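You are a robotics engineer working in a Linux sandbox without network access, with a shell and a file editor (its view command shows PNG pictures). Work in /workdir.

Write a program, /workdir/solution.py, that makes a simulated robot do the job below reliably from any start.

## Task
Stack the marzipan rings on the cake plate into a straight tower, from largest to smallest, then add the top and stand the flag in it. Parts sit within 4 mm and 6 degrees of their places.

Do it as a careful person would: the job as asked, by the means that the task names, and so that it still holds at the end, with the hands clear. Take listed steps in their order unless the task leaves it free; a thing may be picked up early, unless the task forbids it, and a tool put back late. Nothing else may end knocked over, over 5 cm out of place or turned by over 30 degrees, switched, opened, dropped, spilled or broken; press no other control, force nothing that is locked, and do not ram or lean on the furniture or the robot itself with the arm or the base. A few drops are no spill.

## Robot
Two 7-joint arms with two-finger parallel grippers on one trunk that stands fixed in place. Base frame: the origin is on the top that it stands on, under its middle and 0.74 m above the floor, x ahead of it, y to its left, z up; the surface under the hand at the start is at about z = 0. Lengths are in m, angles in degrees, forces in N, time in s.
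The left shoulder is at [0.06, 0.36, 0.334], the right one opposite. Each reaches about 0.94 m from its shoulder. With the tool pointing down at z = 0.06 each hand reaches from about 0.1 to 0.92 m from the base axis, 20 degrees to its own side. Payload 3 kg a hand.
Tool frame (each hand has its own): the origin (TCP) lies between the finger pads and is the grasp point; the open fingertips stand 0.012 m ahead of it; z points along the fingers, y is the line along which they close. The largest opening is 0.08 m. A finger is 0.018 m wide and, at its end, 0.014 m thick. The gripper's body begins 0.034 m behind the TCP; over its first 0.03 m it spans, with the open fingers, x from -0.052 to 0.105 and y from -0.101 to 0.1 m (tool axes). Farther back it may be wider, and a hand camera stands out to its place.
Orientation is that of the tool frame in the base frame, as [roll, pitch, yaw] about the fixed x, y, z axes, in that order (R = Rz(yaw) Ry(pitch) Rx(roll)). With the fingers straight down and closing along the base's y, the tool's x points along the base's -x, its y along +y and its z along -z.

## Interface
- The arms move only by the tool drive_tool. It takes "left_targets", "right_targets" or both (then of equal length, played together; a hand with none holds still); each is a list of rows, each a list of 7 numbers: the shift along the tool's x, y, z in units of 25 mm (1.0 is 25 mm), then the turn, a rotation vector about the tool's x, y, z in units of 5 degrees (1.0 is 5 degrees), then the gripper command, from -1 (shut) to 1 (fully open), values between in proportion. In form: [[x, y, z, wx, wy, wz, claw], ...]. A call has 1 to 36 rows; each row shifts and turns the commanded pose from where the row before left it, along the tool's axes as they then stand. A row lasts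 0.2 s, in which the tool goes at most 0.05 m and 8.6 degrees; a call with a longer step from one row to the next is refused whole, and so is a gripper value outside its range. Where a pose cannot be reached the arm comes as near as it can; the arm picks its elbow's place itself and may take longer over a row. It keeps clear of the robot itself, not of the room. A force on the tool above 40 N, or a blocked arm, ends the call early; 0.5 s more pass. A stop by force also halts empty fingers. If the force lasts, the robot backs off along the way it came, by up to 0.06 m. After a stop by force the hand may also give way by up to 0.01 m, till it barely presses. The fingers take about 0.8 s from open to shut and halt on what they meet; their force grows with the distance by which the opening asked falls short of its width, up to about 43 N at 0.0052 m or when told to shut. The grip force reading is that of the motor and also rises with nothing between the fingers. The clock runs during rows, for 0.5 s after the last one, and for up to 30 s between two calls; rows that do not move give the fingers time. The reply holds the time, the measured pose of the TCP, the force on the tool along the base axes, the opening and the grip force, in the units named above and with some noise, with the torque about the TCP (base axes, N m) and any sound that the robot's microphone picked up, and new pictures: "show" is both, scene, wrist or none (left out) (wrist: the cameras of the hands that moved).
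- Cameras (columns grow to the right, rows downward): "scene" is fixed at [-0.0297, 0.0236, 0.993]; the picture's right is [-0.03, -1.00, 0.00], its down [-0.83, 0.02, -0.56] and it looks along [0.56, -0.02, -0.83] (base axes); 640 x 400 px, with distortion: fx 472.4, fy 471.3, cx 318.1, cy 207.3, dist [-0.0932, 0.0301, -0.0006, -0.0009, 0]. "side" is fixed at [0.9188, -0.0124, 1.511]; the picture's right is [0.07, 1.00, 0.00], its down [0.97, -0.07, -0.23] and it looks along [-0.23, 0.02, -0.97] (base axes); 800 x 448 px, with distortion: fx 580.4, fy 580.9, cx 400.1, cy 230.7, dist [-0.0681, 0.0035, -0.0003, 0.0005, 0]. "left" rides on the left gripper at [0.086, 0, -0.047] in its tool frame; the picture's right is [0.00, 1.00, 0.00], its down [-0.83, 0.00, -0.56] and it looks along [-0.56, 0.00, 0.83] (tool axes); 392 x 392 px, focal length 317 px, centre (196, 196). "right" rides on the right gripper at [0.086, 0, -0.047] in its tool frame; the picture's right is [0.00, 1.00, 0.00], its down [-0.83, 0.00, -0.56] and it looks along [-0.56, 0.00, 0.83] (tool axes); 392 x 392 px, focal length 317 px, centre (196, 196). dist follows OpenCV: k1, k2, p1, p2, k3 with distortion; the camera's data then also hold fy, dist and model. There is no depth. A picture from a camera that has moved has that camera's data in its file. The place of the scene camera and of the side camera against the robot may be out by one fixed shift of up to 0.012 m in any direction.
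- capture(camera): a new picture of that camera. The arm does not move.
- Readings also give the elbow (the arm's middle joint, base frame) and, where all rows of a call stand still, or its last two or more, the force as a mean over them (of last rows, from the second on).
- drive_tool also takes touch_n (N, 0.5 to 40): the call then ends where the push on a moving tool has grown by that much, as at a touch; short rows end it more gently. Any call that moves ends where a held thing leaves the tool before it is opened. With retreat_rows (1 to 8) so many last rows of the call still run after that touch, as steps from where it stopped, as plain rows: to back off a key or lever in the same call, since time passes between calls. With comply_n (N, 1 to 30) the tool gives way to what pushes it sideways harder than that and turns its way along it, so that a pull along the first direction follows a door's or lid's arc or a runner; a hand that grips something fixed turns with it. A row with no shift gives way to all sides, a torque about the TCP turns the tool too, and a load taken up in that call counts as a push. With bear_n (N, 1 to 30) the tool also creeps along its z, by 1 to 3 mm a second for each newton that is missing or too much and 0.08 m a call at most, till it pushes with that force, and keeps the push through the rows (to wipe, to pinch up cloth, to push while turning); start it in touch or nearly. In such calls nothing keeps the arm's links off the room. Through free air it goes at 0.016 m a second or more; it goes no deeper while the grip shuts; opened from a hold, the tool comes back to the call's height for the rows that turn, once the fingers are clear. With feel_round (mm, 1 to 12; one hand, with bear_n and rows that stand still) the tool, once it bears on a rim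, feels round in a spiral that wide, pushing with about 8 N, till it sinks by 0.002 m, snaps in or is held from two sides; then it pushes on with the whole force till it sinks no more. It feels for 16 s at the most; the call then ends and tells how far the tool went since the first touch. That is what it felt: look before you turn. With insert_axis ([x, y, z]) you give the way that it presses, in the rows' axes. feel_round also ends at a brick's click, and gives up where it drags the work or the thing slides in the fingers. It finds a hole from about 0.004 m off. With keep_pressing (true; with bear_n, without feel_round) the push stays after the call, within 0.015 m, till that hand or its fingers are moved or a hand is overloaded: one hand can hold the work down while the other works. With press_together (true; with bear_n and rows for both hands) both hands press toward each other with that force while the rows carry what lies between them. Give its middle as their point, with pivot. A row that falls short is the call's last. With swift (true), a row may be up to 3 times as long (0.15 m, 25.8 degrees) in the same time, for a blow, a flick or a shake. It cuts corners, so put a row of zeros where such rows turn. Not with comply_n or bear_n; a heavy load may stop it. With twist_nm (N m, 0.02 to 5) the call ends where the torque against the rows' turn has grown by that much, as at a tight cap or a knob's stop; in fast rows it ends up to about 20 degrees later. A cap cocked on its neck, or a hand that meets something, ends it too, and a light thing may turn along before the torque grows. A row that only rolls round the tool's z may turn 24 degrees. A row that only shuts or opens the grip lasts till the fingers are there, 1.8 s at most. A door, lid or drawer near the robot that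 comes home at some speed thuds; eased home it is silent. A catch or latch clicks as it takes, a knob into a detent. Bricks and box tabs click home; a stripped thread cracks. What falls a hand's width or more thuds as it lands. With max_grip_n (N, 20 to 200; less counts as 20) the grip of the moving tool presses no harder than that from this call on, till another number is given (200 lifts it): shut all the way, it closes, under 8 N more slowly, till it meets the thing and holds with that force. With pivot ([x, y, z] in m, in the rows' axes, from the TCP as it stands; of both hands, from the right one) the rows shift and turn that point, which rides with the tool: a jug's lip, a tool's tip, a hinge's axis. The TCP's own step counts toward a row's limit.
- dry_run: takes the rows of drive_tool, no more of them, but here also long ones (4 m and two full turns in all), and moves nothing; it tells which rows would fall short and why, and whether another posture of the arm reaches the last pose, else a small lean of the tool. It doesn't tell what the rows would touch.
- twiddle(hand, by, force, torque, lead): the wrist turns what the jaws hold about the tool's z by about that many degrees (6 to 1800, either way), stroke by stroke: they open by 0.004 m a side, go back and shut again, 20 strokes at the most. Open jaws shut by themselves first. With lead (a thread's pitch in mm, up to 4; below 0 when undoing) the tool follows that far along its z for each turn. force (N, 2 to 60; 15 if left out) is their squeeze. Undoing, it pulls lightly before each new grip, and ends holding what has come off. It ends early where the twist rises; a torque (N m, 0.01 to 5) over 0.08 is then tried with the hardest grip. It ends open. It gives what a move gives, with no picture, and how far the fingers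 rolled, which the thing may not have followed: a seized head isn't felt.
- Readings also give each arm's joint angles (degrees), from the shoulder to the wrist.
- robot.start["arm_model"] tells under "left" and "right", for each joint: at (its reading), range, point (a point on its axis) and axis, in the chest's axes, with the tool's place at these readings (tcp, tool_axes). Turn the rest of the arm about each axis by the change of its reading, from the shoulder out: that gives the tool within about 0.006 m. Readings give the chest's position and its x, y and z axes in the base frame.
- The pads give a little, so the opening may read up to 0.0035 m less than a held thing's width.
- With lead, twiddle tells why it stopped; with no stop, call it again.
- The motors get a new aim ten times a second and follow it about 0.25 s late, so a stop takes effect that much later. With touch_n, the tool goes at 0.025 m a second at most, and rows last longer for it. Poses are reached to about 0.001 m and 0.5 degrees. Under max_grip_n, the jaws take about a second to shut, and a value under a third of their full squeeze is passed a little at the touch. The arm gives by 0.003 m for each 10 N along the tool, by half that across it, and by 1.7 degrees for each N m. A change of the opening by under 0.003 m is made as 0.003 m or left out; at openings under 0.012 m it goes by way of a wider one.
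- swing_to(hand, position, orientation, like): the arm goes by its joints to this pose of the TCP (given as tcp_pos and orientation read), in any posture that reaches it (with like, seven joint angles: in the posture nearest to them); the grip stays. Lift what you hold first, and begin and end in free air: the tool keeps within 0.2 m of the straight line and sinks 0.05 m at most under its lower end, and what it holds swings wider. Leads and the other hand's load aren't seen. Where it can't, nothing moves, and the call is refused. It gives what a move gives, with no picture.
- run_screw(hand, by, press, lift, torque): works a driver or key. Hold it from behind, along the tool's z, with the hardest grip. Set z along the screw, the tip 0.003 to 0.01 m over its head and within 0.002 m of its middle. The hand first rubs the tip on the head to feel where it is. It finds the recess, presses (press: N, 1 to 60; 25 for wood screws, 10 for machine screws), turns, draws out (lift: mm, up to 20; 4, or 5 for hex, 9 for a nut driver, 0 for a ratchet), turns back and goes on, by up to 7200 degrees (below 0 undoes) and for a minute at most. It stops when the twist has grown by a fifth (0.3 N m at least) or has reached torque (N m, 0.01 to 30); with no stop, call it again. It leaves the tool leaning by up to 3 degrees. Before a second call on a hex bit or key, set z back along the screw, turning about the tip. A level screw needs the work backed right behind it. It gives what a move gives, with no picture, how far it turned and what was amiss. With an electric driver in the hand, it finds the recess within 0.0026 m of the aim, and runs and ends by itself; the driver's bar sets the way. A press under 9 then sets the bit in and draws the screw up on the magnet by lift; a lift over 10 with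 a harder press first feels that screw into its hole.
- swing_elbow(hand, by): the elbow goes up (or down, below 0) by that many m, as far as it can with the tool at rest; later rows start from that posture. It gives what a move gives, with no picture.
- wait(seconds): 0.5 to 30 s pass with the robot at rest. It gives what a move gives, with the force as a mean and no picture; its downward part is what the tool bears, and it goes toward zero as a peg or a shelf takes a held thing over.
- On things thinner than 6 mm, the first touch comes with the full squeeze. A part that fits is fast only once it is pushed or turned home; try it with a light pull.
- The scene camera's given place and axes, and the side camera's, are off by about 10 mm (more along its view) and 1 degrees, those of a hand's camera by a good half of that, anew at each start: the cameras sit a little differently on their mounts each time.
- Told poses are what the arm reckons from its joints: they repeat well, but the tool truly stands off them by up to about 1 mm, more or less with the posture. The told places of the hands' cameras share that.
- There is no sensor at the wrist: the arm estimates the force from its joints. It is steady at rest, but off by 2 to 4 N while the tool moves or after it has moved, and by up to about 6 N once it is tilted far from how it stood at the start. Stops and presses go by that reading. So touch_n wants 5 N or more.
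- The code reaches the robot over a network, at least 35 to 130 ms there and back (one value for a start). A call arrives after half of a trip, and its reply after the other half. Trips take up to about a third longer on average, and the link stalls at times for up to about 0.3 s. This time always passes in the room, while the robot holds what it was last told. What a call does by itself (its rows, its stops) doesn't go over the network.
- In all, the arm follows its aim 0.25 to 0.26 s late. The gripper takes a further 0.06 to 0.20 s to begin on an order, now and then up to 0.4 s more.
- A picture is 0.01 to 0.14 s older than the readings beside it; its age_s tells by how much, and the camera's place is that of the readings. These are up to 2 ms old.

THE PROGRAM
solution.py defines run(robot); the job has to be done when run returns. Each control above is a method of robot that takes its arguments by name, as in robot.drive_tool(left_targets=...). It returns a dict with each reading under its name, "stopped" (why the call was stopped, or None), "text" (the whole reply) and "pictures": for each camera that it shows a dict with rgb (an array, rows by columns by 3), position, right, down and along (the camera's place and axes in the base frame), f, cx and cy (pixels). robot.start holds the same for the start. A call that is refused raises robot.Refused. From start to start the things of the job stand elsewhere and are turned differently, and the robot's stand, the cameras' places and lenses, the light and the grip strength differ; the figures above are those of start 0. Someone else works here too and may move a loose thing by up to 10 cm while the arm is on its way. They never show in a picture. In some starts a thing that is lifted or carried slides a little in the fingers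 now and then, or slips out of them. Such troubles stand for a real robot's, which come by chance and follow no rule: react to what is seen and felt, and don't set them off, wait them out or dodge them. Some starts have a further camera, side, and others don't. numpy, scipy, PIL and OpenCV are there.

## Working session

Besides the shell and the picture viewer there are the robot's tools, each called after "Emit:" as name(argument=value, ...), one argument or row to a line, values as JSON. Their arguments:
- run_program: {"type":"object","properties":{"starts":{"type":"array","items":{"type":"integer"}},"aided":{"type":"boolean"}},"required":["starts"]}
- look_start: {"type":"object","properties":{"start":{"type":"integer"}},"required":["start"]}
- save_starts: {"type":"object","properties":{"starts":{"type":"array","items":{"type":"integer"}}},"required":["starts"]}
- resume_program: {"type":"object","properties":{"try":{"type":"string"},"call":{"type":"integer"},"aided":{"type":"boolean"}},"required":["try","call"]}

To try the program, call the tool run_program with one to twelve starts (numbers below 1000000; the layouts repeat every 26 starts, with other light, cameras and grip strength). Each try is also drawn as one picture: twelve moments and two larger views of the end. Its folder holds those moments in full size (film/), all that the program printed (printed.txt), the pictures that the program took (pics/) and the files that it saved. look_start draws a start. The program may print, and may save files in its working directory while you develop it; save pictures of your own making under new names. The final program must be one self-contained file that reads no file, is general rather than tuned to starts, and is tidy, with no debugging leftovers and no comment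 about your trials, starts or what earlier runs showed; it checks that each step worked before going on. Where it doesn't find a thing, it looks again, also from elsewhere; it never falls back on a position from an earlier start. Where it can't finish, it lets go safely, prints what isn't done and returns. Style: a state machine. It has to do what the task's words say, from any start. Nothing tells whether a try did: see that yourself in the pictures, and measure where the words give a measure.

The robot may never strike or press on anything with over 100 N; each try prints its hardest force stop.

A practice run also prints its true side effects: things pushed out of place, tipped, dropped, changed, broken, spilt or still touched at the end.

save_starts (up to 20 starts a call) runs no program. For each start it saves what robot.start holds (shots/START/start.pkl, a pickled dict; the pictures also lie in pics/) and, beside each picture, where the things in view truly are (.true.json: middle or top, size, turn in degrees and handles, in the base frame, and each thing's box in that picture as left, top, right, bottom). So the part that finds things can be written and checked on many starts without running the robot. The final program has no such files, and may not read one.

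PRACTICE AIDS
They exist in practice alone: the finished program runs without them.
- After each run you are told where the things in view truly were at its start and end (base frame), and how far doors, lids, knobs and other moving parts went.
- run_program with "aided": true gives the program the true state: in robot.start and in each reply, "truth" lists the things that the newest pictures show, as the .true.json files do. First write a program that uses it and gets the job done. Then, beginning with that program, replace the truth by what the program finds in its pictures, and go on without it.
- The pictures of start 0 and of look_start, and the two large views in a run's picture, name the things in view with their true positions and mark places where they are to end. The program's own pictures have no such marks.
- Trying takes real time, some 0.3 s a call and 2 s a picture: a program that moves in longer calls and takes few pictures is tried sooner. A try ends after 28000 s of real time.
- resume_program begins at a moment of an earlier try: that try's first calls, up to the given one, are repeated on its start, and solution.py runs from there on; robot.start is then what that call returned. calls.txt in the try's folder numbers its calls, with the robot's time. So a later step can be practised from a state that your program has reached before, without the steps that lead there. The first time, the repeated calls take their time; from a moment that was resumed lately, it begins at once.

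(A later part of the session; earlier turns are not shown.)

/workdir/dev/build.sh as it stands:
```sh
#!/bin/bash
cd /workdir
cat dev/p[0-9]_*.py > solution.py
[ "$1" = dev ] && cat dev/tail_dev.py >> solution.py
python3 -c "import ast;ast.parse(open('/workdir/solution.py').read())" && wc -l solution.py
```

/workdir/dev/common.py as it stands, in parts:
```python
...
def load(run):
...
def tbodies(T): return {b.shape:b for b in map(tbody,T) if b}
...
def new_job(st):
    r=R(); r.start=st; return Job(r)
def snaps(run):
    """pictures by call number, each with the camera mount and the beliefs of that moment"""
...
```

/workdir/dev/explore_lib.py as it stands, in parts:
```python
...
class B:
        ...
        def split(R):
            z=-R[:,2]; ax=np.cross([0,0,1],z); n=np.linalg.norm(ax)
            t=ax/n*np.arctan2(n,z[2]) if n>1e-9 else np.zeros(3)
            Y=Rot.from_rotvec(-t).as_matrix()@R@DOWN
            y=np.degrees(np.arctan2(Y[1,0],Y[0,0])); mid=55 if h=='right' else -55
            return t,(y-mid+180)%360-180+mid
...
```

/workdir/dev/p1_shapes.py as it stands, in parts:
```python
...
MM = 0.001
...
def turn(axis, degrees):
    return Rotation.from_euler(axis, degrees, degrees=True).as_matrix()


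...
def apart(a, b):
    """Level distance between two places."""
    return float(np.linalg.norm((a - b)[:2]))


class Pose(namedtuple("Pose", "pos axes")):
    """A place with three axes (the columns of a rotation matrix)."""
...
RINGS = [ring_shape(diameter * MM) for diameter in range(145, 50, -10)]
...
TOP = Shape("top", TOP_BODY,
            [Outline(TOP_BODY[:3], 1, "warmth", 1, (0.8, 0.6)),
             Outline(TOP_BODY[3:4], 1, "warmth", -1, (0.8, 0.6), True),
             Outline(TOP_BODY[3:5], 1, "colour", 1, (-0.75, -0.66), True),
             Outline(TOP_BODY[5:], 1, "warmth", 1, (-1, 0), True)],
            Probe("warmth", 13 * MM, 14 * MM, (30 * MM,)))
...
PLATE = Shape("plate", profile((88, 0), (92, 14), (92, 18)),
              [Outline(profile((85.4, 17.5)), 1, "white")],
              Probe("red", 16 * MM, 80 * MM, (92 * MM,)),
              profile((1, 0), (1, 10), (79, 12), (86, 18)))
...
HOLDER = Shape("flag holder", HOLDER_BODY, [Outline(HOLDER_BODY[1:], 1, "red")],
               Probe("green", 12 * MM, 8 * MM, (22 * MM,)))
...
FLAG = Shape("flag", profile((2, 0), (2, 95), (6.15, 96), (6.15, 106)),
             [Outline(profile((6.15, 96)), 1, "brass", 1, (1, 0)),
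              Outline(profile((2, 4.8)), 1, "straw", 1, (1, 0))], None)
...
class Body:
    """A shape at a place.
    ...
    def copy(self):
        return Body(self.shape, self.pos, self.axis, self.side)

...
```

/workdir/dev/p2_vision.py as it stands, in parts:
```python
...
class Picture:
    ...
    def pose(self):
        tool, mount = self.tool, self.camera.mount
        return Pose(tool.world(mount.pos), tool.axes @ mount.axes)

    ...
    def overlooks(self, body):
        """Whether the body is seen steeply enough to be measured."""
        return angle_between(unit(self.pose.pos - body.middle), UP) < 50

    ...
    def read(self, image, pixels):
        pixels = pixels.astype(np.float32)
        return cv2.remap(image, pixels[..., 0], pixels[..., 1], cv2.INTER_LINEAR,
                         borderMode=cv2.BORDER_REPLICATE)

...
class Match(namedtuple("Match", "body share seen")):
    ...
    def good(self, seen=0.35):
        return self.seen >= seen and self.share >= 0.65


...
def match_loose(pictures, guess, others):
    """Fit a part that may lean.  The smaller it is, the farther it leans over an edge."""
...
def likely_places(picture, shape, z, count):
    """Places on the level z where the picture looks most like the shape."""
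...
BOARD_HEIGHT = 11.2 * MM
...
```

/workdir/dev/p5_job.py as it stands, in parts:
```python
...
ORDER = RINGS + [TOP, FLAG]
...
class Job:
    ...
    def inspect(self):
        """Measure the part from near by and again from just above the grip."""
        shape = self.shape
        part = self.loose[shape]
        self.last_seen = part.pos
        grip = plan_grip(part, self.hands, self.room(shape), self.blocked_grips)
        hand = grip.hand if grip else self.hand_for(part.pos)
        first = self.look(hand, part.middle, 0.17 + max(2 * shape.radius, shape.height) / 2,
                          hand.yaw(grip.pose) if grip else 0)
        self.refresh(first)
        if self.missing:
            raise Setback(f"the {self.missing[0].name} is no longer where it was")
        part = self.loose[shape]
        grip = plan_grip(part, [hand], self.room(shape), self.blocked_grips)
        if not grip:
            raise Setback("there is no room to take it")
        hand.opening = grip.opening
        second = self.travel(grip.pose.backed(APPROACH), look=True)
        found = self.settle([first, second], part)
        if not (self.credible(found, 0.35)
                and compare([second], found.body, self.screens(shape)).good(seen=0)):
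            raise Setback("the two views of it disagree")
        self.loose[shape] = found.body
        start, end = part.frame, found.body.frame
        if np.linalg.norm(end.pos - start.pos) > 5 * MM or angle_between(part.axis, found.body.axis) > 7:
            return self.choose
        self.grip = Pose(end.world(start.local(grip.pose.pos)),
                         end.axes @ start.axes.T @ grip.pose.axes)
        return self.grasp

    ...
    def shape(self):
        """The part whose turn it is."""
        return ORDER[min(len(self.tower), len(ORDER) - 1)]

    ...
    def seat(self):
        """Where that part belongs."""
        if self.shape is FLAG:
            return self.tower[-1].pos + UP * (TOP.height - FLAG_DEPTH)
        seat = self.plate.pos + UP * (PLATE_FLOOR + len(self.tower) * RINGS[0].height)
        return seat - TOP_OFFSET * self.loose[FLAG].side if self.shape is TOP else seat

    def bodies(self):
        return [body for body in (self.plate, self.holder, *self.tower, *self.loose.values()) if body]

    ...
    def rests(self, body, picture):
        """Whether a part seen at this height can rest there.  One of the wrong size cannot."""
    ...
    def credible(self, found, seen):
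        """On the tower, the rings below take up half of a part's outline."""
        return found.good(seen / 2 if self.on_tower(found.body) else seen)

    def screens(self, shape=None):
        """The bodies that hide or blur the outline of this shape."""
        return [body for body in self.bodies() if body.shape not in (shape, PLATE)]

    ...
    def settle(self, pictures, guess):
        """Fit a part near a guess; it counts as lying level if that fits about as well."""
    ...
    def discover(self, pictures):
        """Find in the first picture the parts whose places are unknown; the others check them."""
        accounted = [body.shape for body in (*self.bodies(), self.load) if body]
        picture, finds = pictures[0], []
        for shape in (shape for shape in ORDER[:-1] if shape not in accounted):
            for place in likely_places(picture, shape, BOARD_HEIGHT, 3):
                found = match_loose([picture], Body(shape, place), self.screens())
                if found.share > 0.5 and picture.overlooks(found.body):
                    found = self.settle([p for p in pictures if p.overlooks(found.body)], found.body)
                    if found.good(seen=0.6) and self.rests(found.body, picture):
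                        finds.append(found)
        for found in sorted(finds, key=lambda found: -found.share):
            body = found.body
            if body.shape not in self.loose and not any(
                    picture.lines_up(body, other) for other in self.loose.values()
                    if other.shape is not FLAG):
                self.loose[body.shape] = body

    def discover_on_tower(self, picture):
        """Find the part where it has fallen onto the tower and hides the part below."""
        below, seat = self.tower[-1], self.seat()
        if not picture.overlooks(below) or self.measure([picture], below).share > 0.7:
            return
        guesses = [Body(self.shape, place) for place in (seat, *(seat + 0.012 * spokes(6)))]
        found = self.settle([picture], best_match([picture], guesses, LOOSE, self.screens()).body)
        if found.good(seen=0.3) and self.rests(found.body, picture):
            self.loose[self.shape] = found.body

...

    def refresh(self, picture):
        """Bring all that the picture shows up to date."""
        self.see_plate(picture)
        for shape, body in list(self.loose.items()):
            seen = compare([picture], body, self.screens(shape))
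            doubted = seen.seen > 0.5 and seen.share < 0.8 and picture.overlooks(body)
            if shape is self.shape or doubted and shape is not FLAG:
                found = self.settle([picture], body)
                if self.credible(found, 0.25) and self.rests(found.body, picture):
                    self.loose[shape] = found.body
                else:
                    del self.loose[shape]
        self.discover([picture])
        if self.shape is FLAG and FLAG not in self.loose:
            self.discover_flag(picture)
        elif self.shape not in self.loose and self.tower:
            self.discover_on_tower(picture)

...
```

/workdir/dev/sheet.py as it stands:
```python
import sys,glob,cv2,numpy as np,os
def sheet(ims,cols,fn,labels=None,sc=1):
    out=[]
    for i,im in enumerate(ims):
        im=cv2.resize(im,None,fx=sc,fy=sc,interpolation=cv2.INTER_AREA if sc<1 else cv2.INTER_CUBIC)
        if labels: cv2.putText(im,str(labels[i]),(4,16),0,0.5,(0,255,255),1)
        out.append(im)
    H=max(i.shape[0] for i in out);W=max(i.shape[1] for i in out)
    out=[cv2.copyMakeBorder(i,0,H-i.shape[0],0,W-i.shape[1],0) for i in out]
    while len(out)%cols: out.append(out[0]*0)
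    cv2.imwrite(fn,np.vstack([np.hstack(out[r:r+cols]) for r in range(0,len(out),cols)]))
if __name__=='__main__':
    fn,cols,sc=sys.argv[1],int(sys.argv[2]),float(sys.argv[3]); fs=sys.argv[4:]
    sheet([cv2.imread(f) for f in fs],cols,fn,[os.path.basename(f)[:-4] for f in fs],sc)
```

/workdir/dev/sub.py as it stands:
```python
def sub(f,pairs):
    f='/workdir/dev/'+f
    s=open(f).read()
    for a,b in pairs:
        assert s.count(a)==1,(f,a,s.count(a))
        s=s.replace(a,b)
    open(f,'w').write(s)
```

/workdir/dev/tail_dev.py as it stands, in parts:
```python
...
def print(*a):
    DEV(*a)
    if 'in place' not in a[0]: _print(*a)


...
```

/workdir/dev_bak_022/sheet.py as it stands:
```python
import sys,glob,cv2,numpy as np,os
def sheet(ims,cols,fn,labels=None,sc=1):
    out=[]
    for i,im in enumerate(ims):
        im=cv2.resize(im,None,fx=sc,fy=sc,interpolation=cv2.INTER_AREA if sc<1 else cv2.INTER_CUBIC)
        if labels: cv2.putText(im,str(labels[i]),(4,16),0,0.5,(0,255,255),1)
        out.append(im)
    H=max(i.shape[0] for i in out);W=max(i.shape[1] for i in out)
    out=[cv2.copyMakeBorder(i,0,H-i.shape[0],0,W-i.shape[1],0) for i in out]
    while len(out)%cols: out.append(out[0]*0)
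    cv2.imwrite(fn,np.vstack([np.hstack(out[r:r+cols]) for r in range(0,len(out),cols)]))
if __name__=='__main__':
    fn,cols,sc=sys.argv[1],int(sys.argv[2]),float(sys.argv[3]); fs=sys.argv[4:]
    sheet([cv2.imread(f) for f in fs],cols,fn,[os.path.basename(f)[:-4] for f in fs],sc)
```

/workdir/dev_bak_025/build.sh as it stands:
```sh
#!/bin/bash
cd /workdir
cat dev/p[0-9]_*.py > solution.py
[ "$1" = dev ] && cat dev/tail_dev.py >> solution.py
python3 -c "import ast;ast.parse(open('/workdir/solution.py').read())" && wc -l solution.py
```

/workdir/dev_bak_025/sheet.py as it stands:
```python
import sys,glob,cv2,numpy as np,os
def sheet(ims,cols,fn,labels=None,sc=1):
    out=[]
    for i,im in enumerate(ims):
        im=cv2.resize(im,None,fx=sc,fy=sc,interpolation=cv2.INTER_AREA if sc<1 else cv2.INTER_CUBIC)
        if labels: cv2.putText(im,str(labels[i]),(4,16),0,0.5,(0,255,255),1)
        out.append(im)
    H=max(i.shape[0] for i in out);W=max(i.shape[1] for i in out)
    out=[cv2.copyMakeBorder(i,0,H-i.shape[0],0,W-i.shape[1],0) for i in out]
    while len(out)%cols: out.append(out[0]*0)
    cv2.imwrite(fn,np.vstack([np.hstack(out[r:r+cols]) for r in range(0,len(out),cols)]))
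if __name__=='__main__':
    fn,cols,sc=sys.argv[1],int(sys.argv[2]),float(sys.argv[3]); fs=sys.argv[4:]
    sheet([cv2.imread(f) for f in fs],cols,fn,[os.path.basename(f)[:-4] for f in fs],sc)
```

```bash
cd /workdir/dev; cat tail_dev.py common.py resume.py extra_drop.py extra_towerdrop.py sub.py; cat /tmp/v.py /tmp/hist.py
```

```text
import pickle as _pickle, time as _time, traceback as _tb, sys as _sys


_out = []
_print = print


def DEV(*a):
    _out.append(' '.join(map(str, a)))


def print(*a):
    DEV(*a)
    if 'in place' not in a[0]: _print(*a)


class _Rec:
    def __init__(self, robot):
        self.robot, self.start, self.Refused, self.log, self.job, self.n = robot, robot.start, robot.Refused, [], None, 0
        self.cpu = _time.process_time(); self.truth = {}

    def __getattr__(self, name):
        def call(**kw):
            f = _sys._getframe(1); stack = []
            while f: stack.append(f.f_code.co_name); f = f.f_back
            stack = [s for s in stack[::-1] if hasattr(Job, s) and s not in ('run',)]
            cpu = _time.process_time() - self.cpu
            rep = getattr(self.robot, name)(**kw); self.n += 1
            job = self.job; h = job.hand.name if job.hand else 'left'
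            tag = '/'.join(stack) + ' ' + job.shape.name
            snap = dict(bodies=[(b.shape.name, b.pos.copy(), b.axis.copy()) for b in job.bodies()], load=job.load and (job.load.shape.name, job.load.pos.copy(), job.load.axis.copy()), errors={x.name: x.camera.errors.copy() for x in job.hands}, n=self.n)
            self.log.append((tag, {**rep, 'snap': snap}))
            if h + '_tcp_pos' in rep:
                rows = kw.get(h + '_targets', [])
                extra = ''
                for o in rep.get('truth') or []:
                    nm = f"{o['size'][0] * 1000:.0f} mm ring" if o['name'] == 'marzipan ring' else o['name'].split()[-1]
                    c = np.array(o['centre'])
                    if nm == job.shape.name and job.load:
                        ax = Rotation.from_euler('xyz', rep[h + '_orientation'], degrees=True).as_matrix()
                        extra += f" held true {np.round((c - rep[h + '_tcp_pos']) @ ax * 1000, 1)} tilt {o.get('tilt')} est {np.round(job.load.middle * 1000, 1)}"
                    elif nm in self.truth and nm not in ('leaflet',) and np.linalg.norm(c - self.truth[nm]) > 0.0025:
                        extra += f" MOVED {nm} {self.truth[nm]}->{c} tilt {o.get('tilt')}"
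                    self.truth[nm] = c
                DEV(f"   [{self.n}] t={rep['time_s']} cpu={cpu:.1f} {tag} {h[0]} {name if name != 'drive_tool' else len(rows)} p={rep[h + '_tcp_pos']} o={rep[h + '_orientation']} F={rep[h + '_contact_force']} gap={rep[h + '_finger_gap']} {rep[h + '_grasp_force']} q={[round(q) for q in rep[h + '_joint angles']]} {(rep['stopped'] or '')[:110]}{extra}")
            self.cpu = _time.process_time()
            return rep
        return call


_make = Job


def run(robot):
    rec = _Rec(robot)
    rec.job = job = _make(rec)
    try:
        job.run()
    except Exception:
        _tb.print_exc(file=_sys.stdout)
    finally:
        for h in job.hands: DEV(h.name, 'mount', np.round(h.camera.errors[:3] * 1000, 1), np.round(np.degrees(h.camera.errors[3:]), 2))
        open('dev.txt', 'w').write('\n'.join(_out) + '\n')
        _pickle.dump((rec.start, rec.log), open('log.pkl', 'wb'))
import sys,pickle,time; sys.path.insert(0,'/workdir/dev')
from sheet import sheet
import glob
src=''.join(open(f).read() for f in sorted(glob.glob('/workdir/dev/p[0-9]_*.py')))
exec(compile(src,'sol','exec'))
np.set_printoptions(precision=2,suppress=True,linewidth=200)
def tool_of(r,h): return Pose(np.array(r[h+'_tcp_pos']),Rotation.from_euler('xyz',r[h+'_orientation'],degrees=True).as_matrix())
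def posture_of(st,r,h):
    ro=R(); ro.start=st; H=Hand(ro,h); H.note(r); return H.posture
def errors_of(snap,h,cam):
    if 'errors' in snap: return snap['errors'][h].copy()
    m=Pose(*snap['mounts'][h]); return np.r_[cam.told.local(m.pos),Rotation.from_matrix(cam.told.axes.T@m.axes).as_rotvec(),np.zeros(6)]
def load(run):
    st,log=pickle.load(open(f'/workdir/runs/{run}/log.pkl','rb'))
    cams={h:Camera(tool_of(st,h),st['pictures'][h]) for h in('left','right')}
    P=[]
    for tag,r in log:
        for h,s in r['pictures'].items():
            if h in cams and h+'_tcp_pos' in r:
                p=Picture(cams[h],s,posture_of(st,r,h),r[h+'_finger_gap']); p.tag=tag; p.hand=h; p.truth=r.get('truth'); P.append(p)
    return st,cams,P
def tbody(o):
    n=o['name']; c=np.array(o['centre'])
    sh=RINGS[round((.145-o['size'][0])/.01)] if n=='marzipan ring' else TOP if 'top' in n else PLATE if 'plate' in n else FLAG if 'flag' in n else None
    if sh is None: return None
    if sh is FLAG: c=c-.02*np.array([np.cos(np.radians(o['yaw'])),np.sin(np.radians(o['yaw'])),0])
    b=Body(sh,c-UP*sh.height/2); b.ttilt=o['tilt']; return b
def tbodies(T): return {b.shape:b for b in map(tbody,T) if b}
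def draw(p,bodies,others=(),sc=2):
    im=cv2.resize(p.rgb[...,::-1].astype('u1'),None,fx=sc,fy=sc,interpolation=cv2.INTER_CUBIC)
    for b in bodies:
        e=find_edges(p,b,[o for o in others if o is not b],1.5*MM); ok=e.found&(abs(edge_misses(p,b,e)[0])<2.2)
        for u,k in zip(p.project(b.frame.world(e.points))[0],ok):
            cv2.circle(im,tuple(int(a) for a in (u+.5)*sc*8-4),9,(0,255,0) if k else (255,0,255),-1,cv2.LINE_AA,3)
    return im
def mount(c): return np.r_[c.errors[:3]*1000,np.degrees(c.errors[3:])]

def use_mounts(cams):
    M=pickle.load(open('/workdir/v/mounts.pkl','rb'))
    for c in cams.values():
        k=tuple(np.round(c.told.pos,7))
        if k in M: c.mount=Pose(*M[k]); c.doubt=MM

import json,os
def load_pics(run):
    """pictures of a run without a log, from its pics folder"""
    s=int(run.split('start')[1]); d=f'/workdir/runs/{run}/pics'
    def shot(f):
        j=json.load(open(f[:-3]+'json')); j['rgb']=cv2.imread(f)[...,::-1]; return j
    st=pickle.load(open(f'/workdir/shots/{s}/start.pkl','rb')) if os.path.exists(f'/workdir/shots/{s}/start.pkl') else None
    cams={h:Camera(tool_of(st,h),st['pictures'][h]) for h in('left','right')}
    P=[]
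    for f in sorted(glob.glob(d+'/*.png'),key=lambda f:int(os.path.basename(f).split('_')[0])):
        n,h=os.path.basename(f)[:-4].split('_')
        if h in cams and int(n)>0:
            j=shot(f); c=cams[h]; ax=Camera.axes_of(j)@c.told.axes.T
            p=Picture(c,j,np.array(j['position'])-ax@c.told.pos,0.08); p.hand=h; p.n=int(n); P.append(p)
    return st,cams,P
def start_truth(s):
    T={}
    for f in glob.glob(f'/workdir/shots/{s}/pics/*.true.json'):
        d=json.load(open(f)); d=d if isinstance(d,list) else d.get('things',d)
        for o in d: T[(o['name'],round(o['size'][0],3))]=o
    return list(T.values())
class R: pass
def new_job(st):
    r=R(); r.start=st; return Job(r)
def snaps(run):
    """pictures by call number, each with the camera mount and the beliefs of that moment"""
    st,log=pickle.load(open(f'/workdir/runs/{run}/log.pkl','rb'))
    out={}
    for k,(tag,r) in enumerate(log):
        for h,s in r['pictures'].items():
            if h in ('left','right') and h+'_tcp_pos' in r:
                cam=Camera(tool_of(st,h),st['pictures'][h]); nx=log[min(k+1,len(log)-1)][1]['snap']
                cam.errors=errors_of(nx,h,cam); cam.doubt=MM
                p=Picture(cam,s,posture_of(st,r,h),r[h+'_finger_gap']); p.tag=tag; p.hand=h; p.truth=r.get('truth')
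                S={x.name:x for x in ORDER+[PLATE,HOLDER]}
                p.before={S[n]:Body(S[n],a,b) for n,a,b in r['snap']['bodies']}
                p.after={S[n]:Body(S[n],a,b) for n,a,b in nx['bodies']}
                l=r['snap']['load']; p.load=l and Body(S[l[0]],l[1],l[2])
                out[r['snap']['n']]=p
    return out
def grid(ims,name,cols=3):
    ims=list(ims)
    while len(ims)%cols: ims.append(ims[0]*0)
    cv2.imwrite(f'/workdir/v/{name}.png',np.vstack([np.hstack(ims[i:i+cols]) for i in range(0,len(ims),cols)]))
def oval(pics,body,others):
    """level fit with an extra stretch: returns pos, mean radius error, ovality amplitude and direction"""
    b=match(pics,body,LEVEL,others,NARROW).body
    E=[find_edges(p,b,others,3.5*MM) for p in pics]
    def res(x):
        out=[]
        for p,e in zip(pics,E):
            q=e.points.copy(); a=np.arctan2(q[:,1],q[:,0]); r=np.hypot(q[:,0],q[:,1])
            q[:,:2]*=(1+(x[2]+x[3]*np.cos(2*a)+x[4]*np.sin(2*a))*MM/b.shape.radius)[:,None]
            px,_=p.project(b.pos+q+np.array([x[0],x[1],0])*MM)
            out.append(((px-e.pixels)*e.normals).sum(1)[e.found])
        return np.concatenate(out)
    r=least_squares(res,np.zeros(5),loss='cauchy',f_scale=.7); x=r.x
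    return f'pos {np.round(b.pos[:2]*1000+x[:2],1)} dr {x[2]:.2f} oval {np.hypot(x[3],x[4]):.2f} short dir {(np.degrees(np.arctan2(x[4],x[3]))/2+90)%180:.0f} med {np.median(abs(r.fun)):.2f}'
"""resume.py RUN N [extra.py]: build a solution.py that goes on from call N of RUN"""
import sys,pickle,base64,glob,zlib
import numpy as np
run,n=sys.argv[1],int(sys.argv[2])
st,log=pickle.load(open(f'/workdir/runs/{run}/log.pkl','rb'))
snap=log[n][1]['snap']
st={k:v for k,v in st.items() if k not in('text',)}
st['pictures']={h:{k:v for k,v in s.items() if k!='rgb'} for h,s in st['pictures'].items()}
yaw=[o for o in st['truth'] if 'board' in o['name']][0]['yaw']-90
blob=base64.b64encode(zlib.compress(pickle.dumps((st,snap,yaw)))).decode()
src=''.join(open(f).read() for f in sorted(glob.glob('/workdir/dev/p[0-9]_*.py')))+open('/workdir/dev/tail_dev.py').read()
src+=f'''
def _restore(rec):
    import base64, zlib
    st, snap, yaw = _pickle.loads(zlib.decompress(base64.b64decode("{blob}")))
    now, rec.start = rec.start, st
    job = Job(rec)
    S = {{x.name: x for x in ORDER + [PLATE, HOLDER]}}
    B = {{S[n]: Body(S[n], a, b) for n, a, b in snap['bodies']}}
    job.plate, job.holder = B.pop(PLATE), B.pop(HOLDER)
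    job.board = Pose(job.holder.pos, turn('z', yaw))
    if FLAG in B: B[FLAG].side = job.board.axes[:, 1]
    job.tower = [B.pop(s) for s in ORDER if s in B and apart(B[s].pos, job.plate.pos) < .01]
    job.loose, job.uncalibrated, job.plate_found = B, [], True
    for h in job.hands:
        h.note(now); h.camera.mount = Pose(*snap['mounts'][h.name]); h.camera.doubt = MM
    job.hand = max(job.hands, key=lambda h: np.linalg.norm(h.pose.pos - h.rest.pos))
    return job
_make = _restore
'''
if len(sys.argv)>3: src+=open(sys.argv[3]).read()
open('/workdir/solution.py','w').write(src); print(log[n-1][0],'->',log[n][0])

_travel = Job.travel
_rng = None
_dropped = set()
def _dropping(self, goal, look=False):
    global _rng
    if _rng is None:
        _rng = np.random.default_rng(int(abs(self.robot.start['left_tcp_pos'][0] + self.robot.start['right_tcp_pos'][1]) * 1e4))
    hand = self.hand
    if self.load and self.shape is not FLAG and self.shape not in _dropped and _rng.random() < 0.35:
        _dropped.add(self.shape)
        way = self.room().route(hand, goal, max(hand.gap, hand.opening), self.load)
        legs = list(zip([hand.pose] + way, way))
        lengths = np.array([np.linalg.norm(b.pos - a.pos) for a, b in legs])
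        k = _rng.choice(len(legs), p=lengths / lengths.sum())
        stop = next(hand.between(*legs[k], [_rng.random()]))
        hand.move(way[:k] + [stop], 0.035)
        _print('TEST DROP', self.shape.name, np.round(self.held.pos, 3), 'from seat', round(apart(self.held.pos, self.seat()), 3))
        hand.set_fingers(hand.gap + 0.008)
        raise Setback("it slipped out of the fingers")
    return _travel(self, goal, look)
Job.travel = _dropping

_put = Job.put
_rng = None
_dropped = set()
def _dropping(self, seat):
    global _rng
    if _rng is None:
        _rng = np.random.default_rng(int(abs(self.robot.start['left_tcp_pos'][0] + self.robot.start['right_tcp_pos'][1]) * 1e4))
    hand = self.hand
    if self.shape is not FLAG and self.shape not in _dropped and _rng.random() < 0.3 and apart(seat, self.seat()) < 1e-3:
        _dropped.add(self.shape)
        off = spokes(36)[_rng.integers(36)] * _rng.uniform(0, 0.03)
        hand.move([hand.pose.shifted(off - UP * _rng.uniform(0, 0.03))], 0.035)
        _print('TEST DROP', self.shape.name, np.round((self.held.pos - seat) * 1000))
        hand.set_fingers(hand.gap + 0.008)
        raise Setback("it slipped out of the fingers")
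    return _put(self, seat)
Job.put = _dropping
def sub(f,pairs):
    f='/workdir/dev/'+f
    s=open(f).read()
    for a,b in pairs:
        assert s.count(a)==1,(f,a,s.count(a))
        s=s.replace(a,b)
    open(f,'w').write(s)
import sys; sys.path.insert(0,'/workdir/dev')
exec(open('/workdir/dev/common.py').read())
ims=[]
for a in sys.argv[2:]:
    run,ns=a.split(':'); S=snaps(run)
    for n in map(int,ns.split(',')):
        p=S[n]; B=list(p.after.values())
        im=draw(p,B,[b for b in B if b.shape is not PLATE],2)[::1]
        for b in B:
            u=p.project(b.middle)[0]*2
            cv2.putText(im,b.shape.name.split()[0],(int(u[0])-12,int(u[1])+4),0,.45,(0,255,255),1,cv2.LINE_AA)
        cv2.putText(im,f'{run} {n} {p.tag}',(5,15),0,.5,(0,0,255),1,cv2.LINE_AA)
        ims.append(cv2.resize(im,(660,660),interpolation=cv2.INTER_AREA))
grid(ims,sys.argv[1],min(3,len(ims)))
import sys; sys.path.insert(0,'/workdir/dev')
exec(open('/workdir/dev/common.py').read())
for run in sys.argv[1:]:
    st,log=pickle.load(open(f'/workdir/runs/{run}/log.pkl','rb'))
    T={b.shape.name:b for b in tbodies(st['truth']).values()}; prev={}
    print(run)
    for k,(t,r) in enumerate(log):
        B={nm:(a,b) for nm,a,b in r['snap']['bodies']}
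        for nm in T:
            if nm=='flag' or (r['snap']['load'] and r['snap']['load'][0]==nm) or 'put' in t: continue
            e=(B[nm][0]-T[nm].pos)*1000 if nm in B else None
            s='none' if e is None else 'ok' if np.abs(e).max()<4 else f'{np.round(e)} tilt {angle_between(B[nm][1],UP):.0f}/{T[nm].ttilt}'
            if s!=prev.get(nm,'none') and (s!='ok' or nm in prev and prev[nm] not in('none',)) : print('  after',k,log[k-1][0],':',nm,s)
            prev[nm]=s
        T.update({b.shape.name:b for b in tbodies(r.get('truth') or []).values()})
```

```bash
cd /workdir/dev; cat > _e.py <<'E'
from sub import sub
sub('p5_job.py',[
("""        self.refresh(first)
""","""        self.refresh(first, focus=shape)
"""),
('''    def refresh(self, picture):
        """Bring all that the picture shows up to date."""''',
'''    def refresh(self, picture, focus=None):
        """Bring all that the picture shows up to date.  It has to show the part in focus."""'''),
("if shape is self.shape or doubted and shape is not FLAG:","if shape is focus or doubted and shape is not FLAG:"),
])
E
python3 _e.py; cat /tmp/miss.py | head -40; python3 /tmp/hist.py 026_start64 | head -40; grep -v '^   \[' /workdir/runs/026_start64/dev.txt | head -40
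```

```text
import sys; sys.path.insert(0,'/workdir/dev')
exec(open('/workdir/dev/common.py').read())
for run in sys.argv[1:]:
    if not os.path.exists(f'/workdir/runs/{run}/log.pkl'): continue
    st,log=pickle.load(open(f'/workdir/runs/{run}/log.pkl','rb'))
    prev=None; out=[]
    for k,(t,r) in enumerate(log):
        if not t.startswith('inspect'): continue
        B={nm for nm,a,b in r['snap']['bodies']}
        m=[s.name.split()[0] for s in ORDER if s.name not in B]
        if m!=prev: out.append(f'{k}({t.split()[1]}):{",".join(m) or "-"}')
        prev=m
    print(run,' '.join(out))
026_start64
  after 2 find_plate/lookouts/look/travel 145 mm ring : plate [-5. -0.  0.] tilt 0/0
  after 7 calibrate/look/travel 145 mm ring : plate ok
  after 7 calibrate/look/travel 145 mm ring : 85 mm ring [ 33. 633.   2.] tilt 7/0
  after 15 search/lookouts/look/travel 145 mm ring : top none
  after 16 search/lookouts/look/travel 145 mm ring : 145 mm ring none
  after 16 search/lookouts/look/travel 145 mm ring : 85 mm ring [ 32. 634.   4.] tilt 5/0
  after 16 search/lookouts/look/travel 145 mm ring : 55 mm ring [ 4.  1. -7.] tilt 13/15
  after 22 search/lookouts/look/travel 145 mm ring : 145 mm ring none
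  after 24 search/lookouts/look/travel 145 mm ring : 85 mm ring none
  after 24 search/lookouts/look/travel 145 mm ring : 55 mm ring [-0. -2. -7.] tilt 11/15
  after 27 search/lookouts/look/travel 145 mm ring : 135 mm ring none
  after 27 search/lookouts/look/travel 145 mm ring : 125 mm ring none
  after 27 search/lookouts/look/travel 145 mm ring : 115 mm ring none
  after 27 search/lookouts/look/travel 145 mm ring : 105 mm ring none
  after 27 search/lookouts/look/travel 145 mm ring : 95 mm ring none
  after 27 search/lookouts/look/travel 145 mm ring : 75 mm ring none
  after 27 search/lookouts/look/travel 145 mm ring : 65 mm ring none
  after 27 search/lookouts/look/travel 145 mm ring : 55 mm ring none
  after 27 search/lookouts/look/travel 145 mm ring : top none
  after 28 search/lookouts/look/travel 145 mm ring : 75 mm ring [  48. -455.    2.] tilt 12/0
  after 29 search/lookouts/look/travel 145 mm ring : 95 mm ring [ 4. -1. -6.] tilt 12/12
  after 29 search/lookouts/look/travel 145 mm ring : 55 mm ring [ 2.  2. -6.] tilt 8/15
  after 31 search/lookouts/look/travel 145 mm ring : 75 mm ring none
  after 35 search/lookouts/look/travel 145 mm ring : 145 mm ring none
  after 37 search/lookouts/look/travel 145 mm ring : 95 mm ring [ 1. -3. -4.] tilt 10/12
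  after 37 search/lookouts/look/travel 145 mm ring : 55 mm ring [-0. -2. -7.] tilt 11/15
  after 40 search/lookouts/look/travel 145 mm ring : 135 mm ring none
  after 40 search/lookouts/look/travel 145 mm ring : 125 mm ring none
  after 40 search/lookouts/look/travel 145 mm ring : 115 mm ring none
  after 40 search/lookouts/look/travel 145 mm ring : 105 mm ring none
  after 40 search/lookouts/look/travel 145 mm ring : 95 mm ring none
  after 40 search/lookouts/look/travel 145 mm ring : 85 mm ring none
  after 40 search/lookouts/look/travel 145 mm ring : 75 mm ring none
  after 40 search/lookouts/look/travel 145 mm ring : 65 mm ring none
  after 40 search/lookouts/look/travel 145 mm ring : 55 mm ring none
  after 40 search/lookouts/look/travel 145 mm ring : top none
Not done: 145 mm ring, 135 mm ring, 125 mm ring, 115 mm ring, 105 mm ring, 95 mm ring, 85 mm ring, 75 mm ring, 65 mm ring, 55 mm ring, top, flag
the 145 mm ring was not found
left mount [1.3 3.5 5.7]
right mount [ 1.   3.6 -0.8]
```

```bash
cat > /tmp/d64.py <<'E'
import sys; sys.path.insert(0,'/workdir/dev')
exec(open('/workdir/dev/common.py').read())
run='026_start64'
S=snaps(run); st,log=pickle.load(open(f'/workdir/runs/{run}/log.pkl','rb'))
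T=tbodies(st['truth'])
print({k.name:(np.round(b.pos,3),b.ttilt) for k,b in T.items()})
print(list(S)[:20])
def mk(p):
    job=new_job(st); B=dict(p.after); job.plate,job.holder=B.pop(PLATE),B.pop(HOLDER); job.board=Pose(job.holder.pos,turn('z',[o for o in st['truth'] if 'board' in o['name']][0]['yaw']-90)); return job
for ns in ([3,4,5,6,7],[16],[28],[29]):
    P=[S[n] for n in ns]
    for p in P: p.camera=P[-1].camera
    job=mk(P[-1])
    for sh in RINGS+[TOP]:
        for pl in likely_places(P[0],sh,BOARD_HEIGHT,3):
            f=match_loose([P[0]],Body(sh,pl),job.screens())
            if f.share>0.5 and P[0].overlooks(f.body):
                g=job.settle([p for p in P if p.overlooks(f.body)],f.body)
                near=min(T.values(),key=lambda b:apart(b.pos,g.body.pos)+(b.shape is PLATE))
                print(ns[0],sh.name,'is',near.shape.name,'share %.2f/%.2f seen %.2f tilt %.0f'%(f.share,g.share,g.seen,g.body.tilt),np.round((g.body.pos-near.pos)*1000),'rests',job.rests(g.body,P[0]),'dist %.2f'%np.linalg.norm(P[0].pose.pos-g.body.pos), '<<<' if g.good(0.6) and job.rests(g.body,P[0]) and near.shape is not sh else '')
E
python3 /tmp/d64.py
```

```text
{'plate': (array([0.62, 0.02, 0.01]), 0), '145 mm ring': (array([ 0.52, -0.34,  0.01]), 0), '135 mm ring': (array([0.58, 0.2 , 0.01]), 0), '125 mm ring': (array([ 0.76, -0.39,  0.01]), 0), '115 mm ring': (array([0.58, 0.41, 0.01]), 0), '105 mm ring': (array([ 0.66, -0.18,  0.01]), 0), '95 mm ring': (array([0.83, 0.42, 0.01]), 12), '85 mm ring': (array([ 0.8 , -0.22,  0.01]), 0), '75 mm ring': (array([0.75, 0.24, 0.01]), 0), '65 mm ring': (array([ 0.79, -0.11,  0.01]), 0), '55 mm ring': (array([0.73, 0.46, 0.01]), 15), 'top': (array([ 0.81, -0.03,  0.01]), 0), 'flag': (array([0.8 , 0.07, 0.01]), 1)}
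[2, 3, 4, 5, 6, 7, 9, 10, 11, 12, 13, 15, 16, 18, 19, 20, 21, 22, 24, 25]Traceback (most recent call last):
  File "/tmp/d64.py", line 13, in <module>
    job=mk(P[-1])
  File "/tmp/d64.py", line 9, in mk
    job=new_job(st); B=dict(p.after); job.plate,job.holder=B.pop(PLATE),B.pop(HOLDER); job.board=Pose(job.holder.pos,turn('z',[o for o in st['truth'] if 'board' in o['name']][0]['yaw']-90)); return job
                                                                                                                              ~~~~~~~~~~~~~~~~~~~~~~~~~~~~~~~~~~~~~~~~~~~~~~~~^^^
IndexError: list index out of range
```

```bash
cd /workdir; cat >> dev/common.py <<'E'
def board_yaw(st,log):
    for T in [st.get('truth')]+[r.get('truth') for _,r in log]:
        for o in T or []:
            if 'board' in o['name']: return o['yaw']-90
    return 0.
def job_at(st,log,p,after=True):
    job=new_job(st); B={k:b.copy() for k,b in (p.after if after else p.before).items()}
    job.plate,job.holder=B.pop(PLATE),B.pop(HOLDER); job.board=Pose(job.holder.pos,turn('z',board_yaw(st,log)))
    if FLAG in B: B[FLAG].side=job.board.axes[:,1]
    for s in ORDER:
        if s in B and apart(B[s].pos,job.plate.pos)<.01 and abs(B[s].pos[2]-job.seat()[2])<.005: job.tower.append(B.pop(s))
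        else: break
    job.sound=len(job.tower); job.loose=B; job.uncalibrated=[]; job.plate_found=True
    return job
E
sed -i 's/job=mk(P\[-1\])/job=job_at(st,log,P[-1]); job.loose={}/' /tmp/d64.py; python3 /tmp/d64.py | tail -n +3
```

```text
3 145 mm ring is 135 mm ring share 0.97/0.32 seen 3.94 tilt 11 [  4.   1. -19.] rests False dist 0.54 
3 135 mm ring is 135 mm ring share 0.99/0.98 seen 3.84 tilt 0 [ 0.  0. -1.] rests True dist 0.52 
3 125 mm ring is 135 mm ring share 0.60/0.47 seen 3.78 tilt 10 [-5.  0.  8.] rests True dist 0.52 
3 125 mm ring is 115 mm ring share 0.81/0.89 seen 1.09 tilt 3 [ 11.  17. -48.] rests False dist 0.61 
3 115 mm ring is 115 mm ring share 0.94/0.89 seen 1.11 tilt 0 [ 0.  0. -1.] rests True dist 0.55 
3 105 mm ring is 115 mm ring share 0.73/0.74 seen 1.11 tilt 32 [-3. -6. 21.] rests True dist 0.53 <<<
3 85 mm ring is 75 mm ring share 0.60/0.47 seen 3.14 tilt 12 [ 1.  4. -6.] rests True dist 0.59 
3 85 mm ring is 95 mm ring share 0.85/0.84 seen 0.75 tilt 7 [-1. -6.  3.] rests True dist 0.65 <<<
3 75 mm ring is 75 mm ring share 1.00/0.99 seen 3.16 tilt 0 [ 0. -0. -0.] rests True dist 0.58 
3 75 mm ring is 95 mm ring share 0.65/0.62 seen 0.87 tilt 0 [  4. -10.   2.] rests True dist 0.66 
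3 65 mm ring is 75 mm ring share 0.63/0.51 seen 3.18 tilt 14 [-2. -4.  4.] rests True dist 0.58 
3 65 mm ring is 95 mm ring share 0.55/0.54 seen 0.90 tilt 21 [  1. -15.  10.] rests True dist 0.65 
3 55 mm ring is 135 mm ring share 0.55/0.53 seen 1.00 tilt 47 [-218.  -91.   -3.] rests False dist 0.54 
16 145 mm ring is 135 mm ring share 0.94/0.99 seen 1.00 tilt 3 [  9.  -4. -40.] rests False dist 0.57 
16 135 mm ring is 135 mm ring share 0.99/0.99 seen 1.00 tilt 0 [ 0. -0. -0.] rests True dist 0.53 
16 125 mm ring is 135 mm ring share 0.59/0.95 seen 1.00 tilt 8 [-7.  3. 34.] rests False dist 0.49 
16 125 mm ring is 115 mm ring share 0.84/0.99 seen 1.00 tilt 3 [ 11.  14. -48.] rests False dist 0.60 
16 115 mm ring is 115 mm ring share 0.99/0.96 seen 1.00 tilt 0 [ 0. -0. -0.] rests True dist 0.55 
16 105 mm ring is 115 mm ring share 0.70/0.86 seen 1.00 tilt 12 [ -6. -10.  31.] rests False dist 0.51 
16 95 mm ring is 95 mm ring share 0.94/0.96 seen 0.92 tilt 12 [ 4. -0. -6.] rests True dist 0.66 
16 85 mm ring is 95 mm ring share 0.73/0.74 seen 0.95 tilt 5 [-2. -6.  5.] rests True dist 0.65 <<<
16 85 mm ring is 75 mm ring share 0.64/0.67 seen 1.00 tilt 14 [  6.   2. -15.] rests True dist 0.60 <<<
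16 75 mm ring is 75 mm ring share 0.98/0.97 seen 1.00 tilt 0 [ 0. -1. -0.] rests True dist 0.58 
16 75 mm ring is 95 mm ring share 0.55/0.52 seen 1.00 tilt 0 [  4. -10.   2.] rests True dist 0.65 
16 65 mm ring is 75 mm ring share 0.66/0.80 seen 1.00 tilt 19 [-21.  -0.  41.] rests False dist 0.54 
16 55 mm ring is 55 mm ring share 0.79/0.83 seen 0.86 tilt 13 [ 4.  1. -7.] rests True dist 0.62 
28 145 mm ring is 135 mm ring share 0.96/0.98 seen 1.00 tilt 1 [ 10.  16. -41.] rests False dist 0.61 
28 145 mm ring is 145 mm ring share 0.99/1.00 seen 0.29 tilt 0 [-1. -1. -0.] rests True dist 0.62 
28 135 mm ring is 135 mm ring share 0.96/0.95 seen 1.00 tilt 0 [ 0. -0. -0.] rests True dist 0.56 
28 135 mm ring is 145 mm ring share 1.00/0.99 seen 0.30 tilt 0 [-0.  5. -0.] rests True dist 0.61 
28 125 mm ring is 135 mm ring share 0.82/0.87 seen 1.00 tilt 5 [ -6. -12.  30.] rests False dist 0.53 
28 125 mm ring is 145 mm ring share 0.96/0.85 seen 0.32 tilt 0 [ 1. 10. -0.] rests True dist 0.61 
28 115 mm ring is 105 mm ring share 0.72/0.95 seen 1.00 tilt 4 [ 15. -16. -43.] rests False dist 0.62 
28 105 mm ring is 105 mm ring share 1.00/0.99 seen 1.00 tilt 0 [-1. -1. -0.] rests True dist 0.57 
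28 105 mm ring is 145 mm ring share 0.79/0.83 seen 0.45 tilt 27 [ 9. 33. -6.] rests False dist 0.60 
28 95 mm ring is 105 mm ring share 0.72/0.84 seen 1.00 tilt 9 [-12.  11.  32.] rests False dist 0.54 
28 95 mm ring is 85 mm ring share 0.92/0.92 seen 0.49 tilt 9 [ 2. -9. -5.] rests True dist 0.65 
28 95 mm ring is 145 mm ring share 0.82/0.81 seen 0.55 tilt 33 [ 9. 42. -5.] rests False dist 0.60 
28 85 mm ring is 85 mm ring share 0.97/0.96 seen 0.54 tilt 0 [-0. -2. -0.] rests True dist 0.64 
28 75 mm ring is 85 mm ring share 0.85/0.88 seen 0.64 tilt 12 [-1.  6.  2.] rests True dist 0.64 <<<
28 75 mm ring is 65 mm ring share 0.55/0.56 seen 1.00 tilt 20 [ 9.  2. -5.] rests True dist 0.62 
28 65 mm ring is 65 mm ring share 0.98/0.97 seen 1.00 tilt 0 [-1. -1. -0.] rests True dist 0.61 
28 65 mm ring is 85 mm ring share 0.72/0.73 seen 0.69 tilt 27 [ 3. 10.  5.] rests True dist 0.64 <<<
28 55 mm ring is 65 mm ring share 0.61/0.66 seen 1.00 tilt 24 [-9. -2. 16.] rests True dist 0.60 <<<
28 top is top share 0.65/0.65 seen 1.00 tilt 0 [-1. -2.  1.] rests True dist 0.62 
28 top is 135 mm ring share 0.87/0.89 seen 1.00 tilt 74 [30. 38. -5.] rests False dist 0.59 
29 145 mm ring is 135 mm ring share 0.96/0.99 seen 1.00 tilt 3 [  9.  -4. -41.] rests False dist 0.57 
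29 135 mm ring is 135 mm ring share 0.98/0.98 seen 1.00 tilt 0 [ 0. -0. -0.] rests True dist 0.53 
29 125 mm ring is 135 mm ring share 0.65/0.94 seen 1.00 tilt 10 [-7.  3. 33.] rests False dist 0.49 
29 125 mm ring is 115 mm ring share 0.84/0.99 seen 1.00 tilt 4 [ 10.  14. -47.] rests False dist 0.60 
29 115 mm ring is 115 mm ring share 0.99/0.95 seen 1.00 tilt 0 [ 0. -0. -1.] rests True dist 0.55 
29 105 mm ring is 115 mm ring share 0.68/0.85 seen 1.00 tilt 11 [ -6. -10.  32.] rests False dist 0.51 
29 95 mm ring is 95 mm ring share 0.93/0.96 seen 0.92 tilt 12 [ 4. -1. -6.] rests True dist 0.66 
29 85 mm ring is 95 mm ring share 0.72/0.66 seen 0.94 tilt 0 [ 0. -5.  2.] rests True dist 0.65 <<<
29 85 mm ring is 75 mm ring share 0.58/0.62 seen 1.00 tilt 14 [  6.   2. -15.] rests True dist 0.60 
29 75 mm ring is 75 mm ring share 0.99/0.97 seen 1.00 tilt 0 [-0. -1. -0.] rests True dist 0.58 
29 75 mm ring is 95 mm ring share 0.55/0.53 seen 1.00 tilt 0 [  3. -10.   2.] rests True dist 0.65 
29 65 mm ring is 75 mm ring share 0.62/0.85 seen 1.00 tilt 19 [-22.   0.  43.] rests False dist 0.53 
29 55 mm ring is 55 mm ring share 0.80/0.82 seen 0.85 tilt 8 [ 2.  2. -6.] rests True dist 0.62 
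```

```bash
cd /workdir/dev; cat > _e.py <<'E'
from sub import sub
sub('p5_job.py',[
('''        accounted = [body.shape for body in (*self.bodies(), self.load) if body]
        picture, finds = pictures[0], []
        for shape in (shape for shape in ORDER[:-1] if shape not in accounted):
            for place in likely_places(picture, shape, BOARD_HEIGHT, 3):
                found = match_loose([picture], Body(shape, place), self.screens())
                if found.share > 0.5 and picture.overlooks(found.body):
                    found = self.settle([p for p in pictures if p.overlooks(found.body)], found.body)
                    if found.good(seen=0.6) and self.rests(found.body, picture):
                        finds.append(found)
''','''        accounted = [body.shape for body in (*self.bodies(), self.load) if body]
        picture, finds = pictures[0], []
        for shape in (shape for shape in ORDER[:-1] if shape not in accounted):
            for place in likely_places(picture, shape, BOARD_HEIGHT, 3):
                found = match_loose([picture], Body(shape, place), self.screens())
                if found.share > 0.5 and picture.overlooks(found.body):
                    found = self.identify(pictures, found.body)
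                    if found and found.good(seen=0.6) and found.body.shape not in accounted:
                        finds.append(found)
'''),
('''    def discover_on_tower(self, picture):''','''    def identify(self, pictures, guess):
        """Tell a part's size.  From afar, a ring can pass for a leaning one of the next size."""
        views = [picture for picture in pictures if picture.overlooks(guess)]
        finds = [self.settle(views, guess)]
        if guess.shape in RINGS and 0.65 < finds[0].share < 0.92:
            finds += [self.settle(views, Body(ring, finds[0].body.pos)) for ring in RINGS
                      if MM < abs(ring.radius - guess.shape.radius) < 6 * MM]
        return max((found for found in finds if self.rests(found.body, pictures[0])),
                   key=lambda found: found.share, default=None)

    def discover_on_tower(self, picture):'''),
])
E
python3 _e.py
cat > /tmp/d64b.py <<'E'
import sys; sys.path.insert(0,'/workdir/dev')
exec(open('/workdir/dev/common.py').read())
run='026_start64'
S=snaps(run); st,log=pickle.load(open(f'/workdir/runs/{run}/log.pkl','rb'))
T=tbodies(st['truth'])
for ns in ([3,4,5,6,7],[16],[28],[29],[9,10,11,12,13]):
    P=[S[n] for n in ns]
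    for p in P: p.camera=P[-1].camera
    job=job_at(st,log,P[-1]); job.loose={}
    t=time.time(); job.discover(P)
    print(ns,'%.1fs'%(time.time()-t),[(s.name.split()[0],int(apart(b.pos,T[s].pos)*1000)) for s,b in job.loose.items()])
E
python3 /tmp/d64b.py; ./build.sh dev
```

```text
[3, 4, 5, 6, 7] 6.9s [('75', 0), ('135', 0), ('95', 2), ('115', 0)]
[16] 4.3s [('135', 0), ('75', 0), ('95', 3), ('115', 0), ('55', 3)]
[28] 4.7s [('105', 0), ('65', 1), ('135', 0), ('75', 456)]
[29] 4.5s [('135', 0), ('75', 0), ('95', 3), ('115', 0), ('55', 3)]
[9, 10, 11, 12, 13] 6.3s [('105', 0), ('125', 0), ('85', 0), ('65', 0), ('145', 0), ('top', 0)]
1766 solution.py
```

```bash
cd /workdir/dev; cat > _e.py <<'E'
from sub import sub
sub('p5_job.py',[
('''                    found = self.identify(pictures, found.body)
''','''                    found = self.identify([p for p in pictures if p.overlooks(found.body)],
                                          found.body)
'''),
('''        views = [picture for picture in pictures if picture.overlooks(guess)]
        finds = [self.settle(views, guess)]
''','''        finds = [self.settle(pictures, guess)]
'''),
("finds += [self.settle(views, Body(ring","finds += [self.settle(pictures, Body(ring"),
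('''                found = self.settle([picture], body)
                if self.credible(found, 0.25) and self.rests(found.body, picture):
''','''                found = self.identify([picture], body)
                if found and found.body.shape is shape and self.credible(found, 0.25):
'''),
])
E
python3 _e.py; ./build.sh dev
```

```text
1766 solution.py
```

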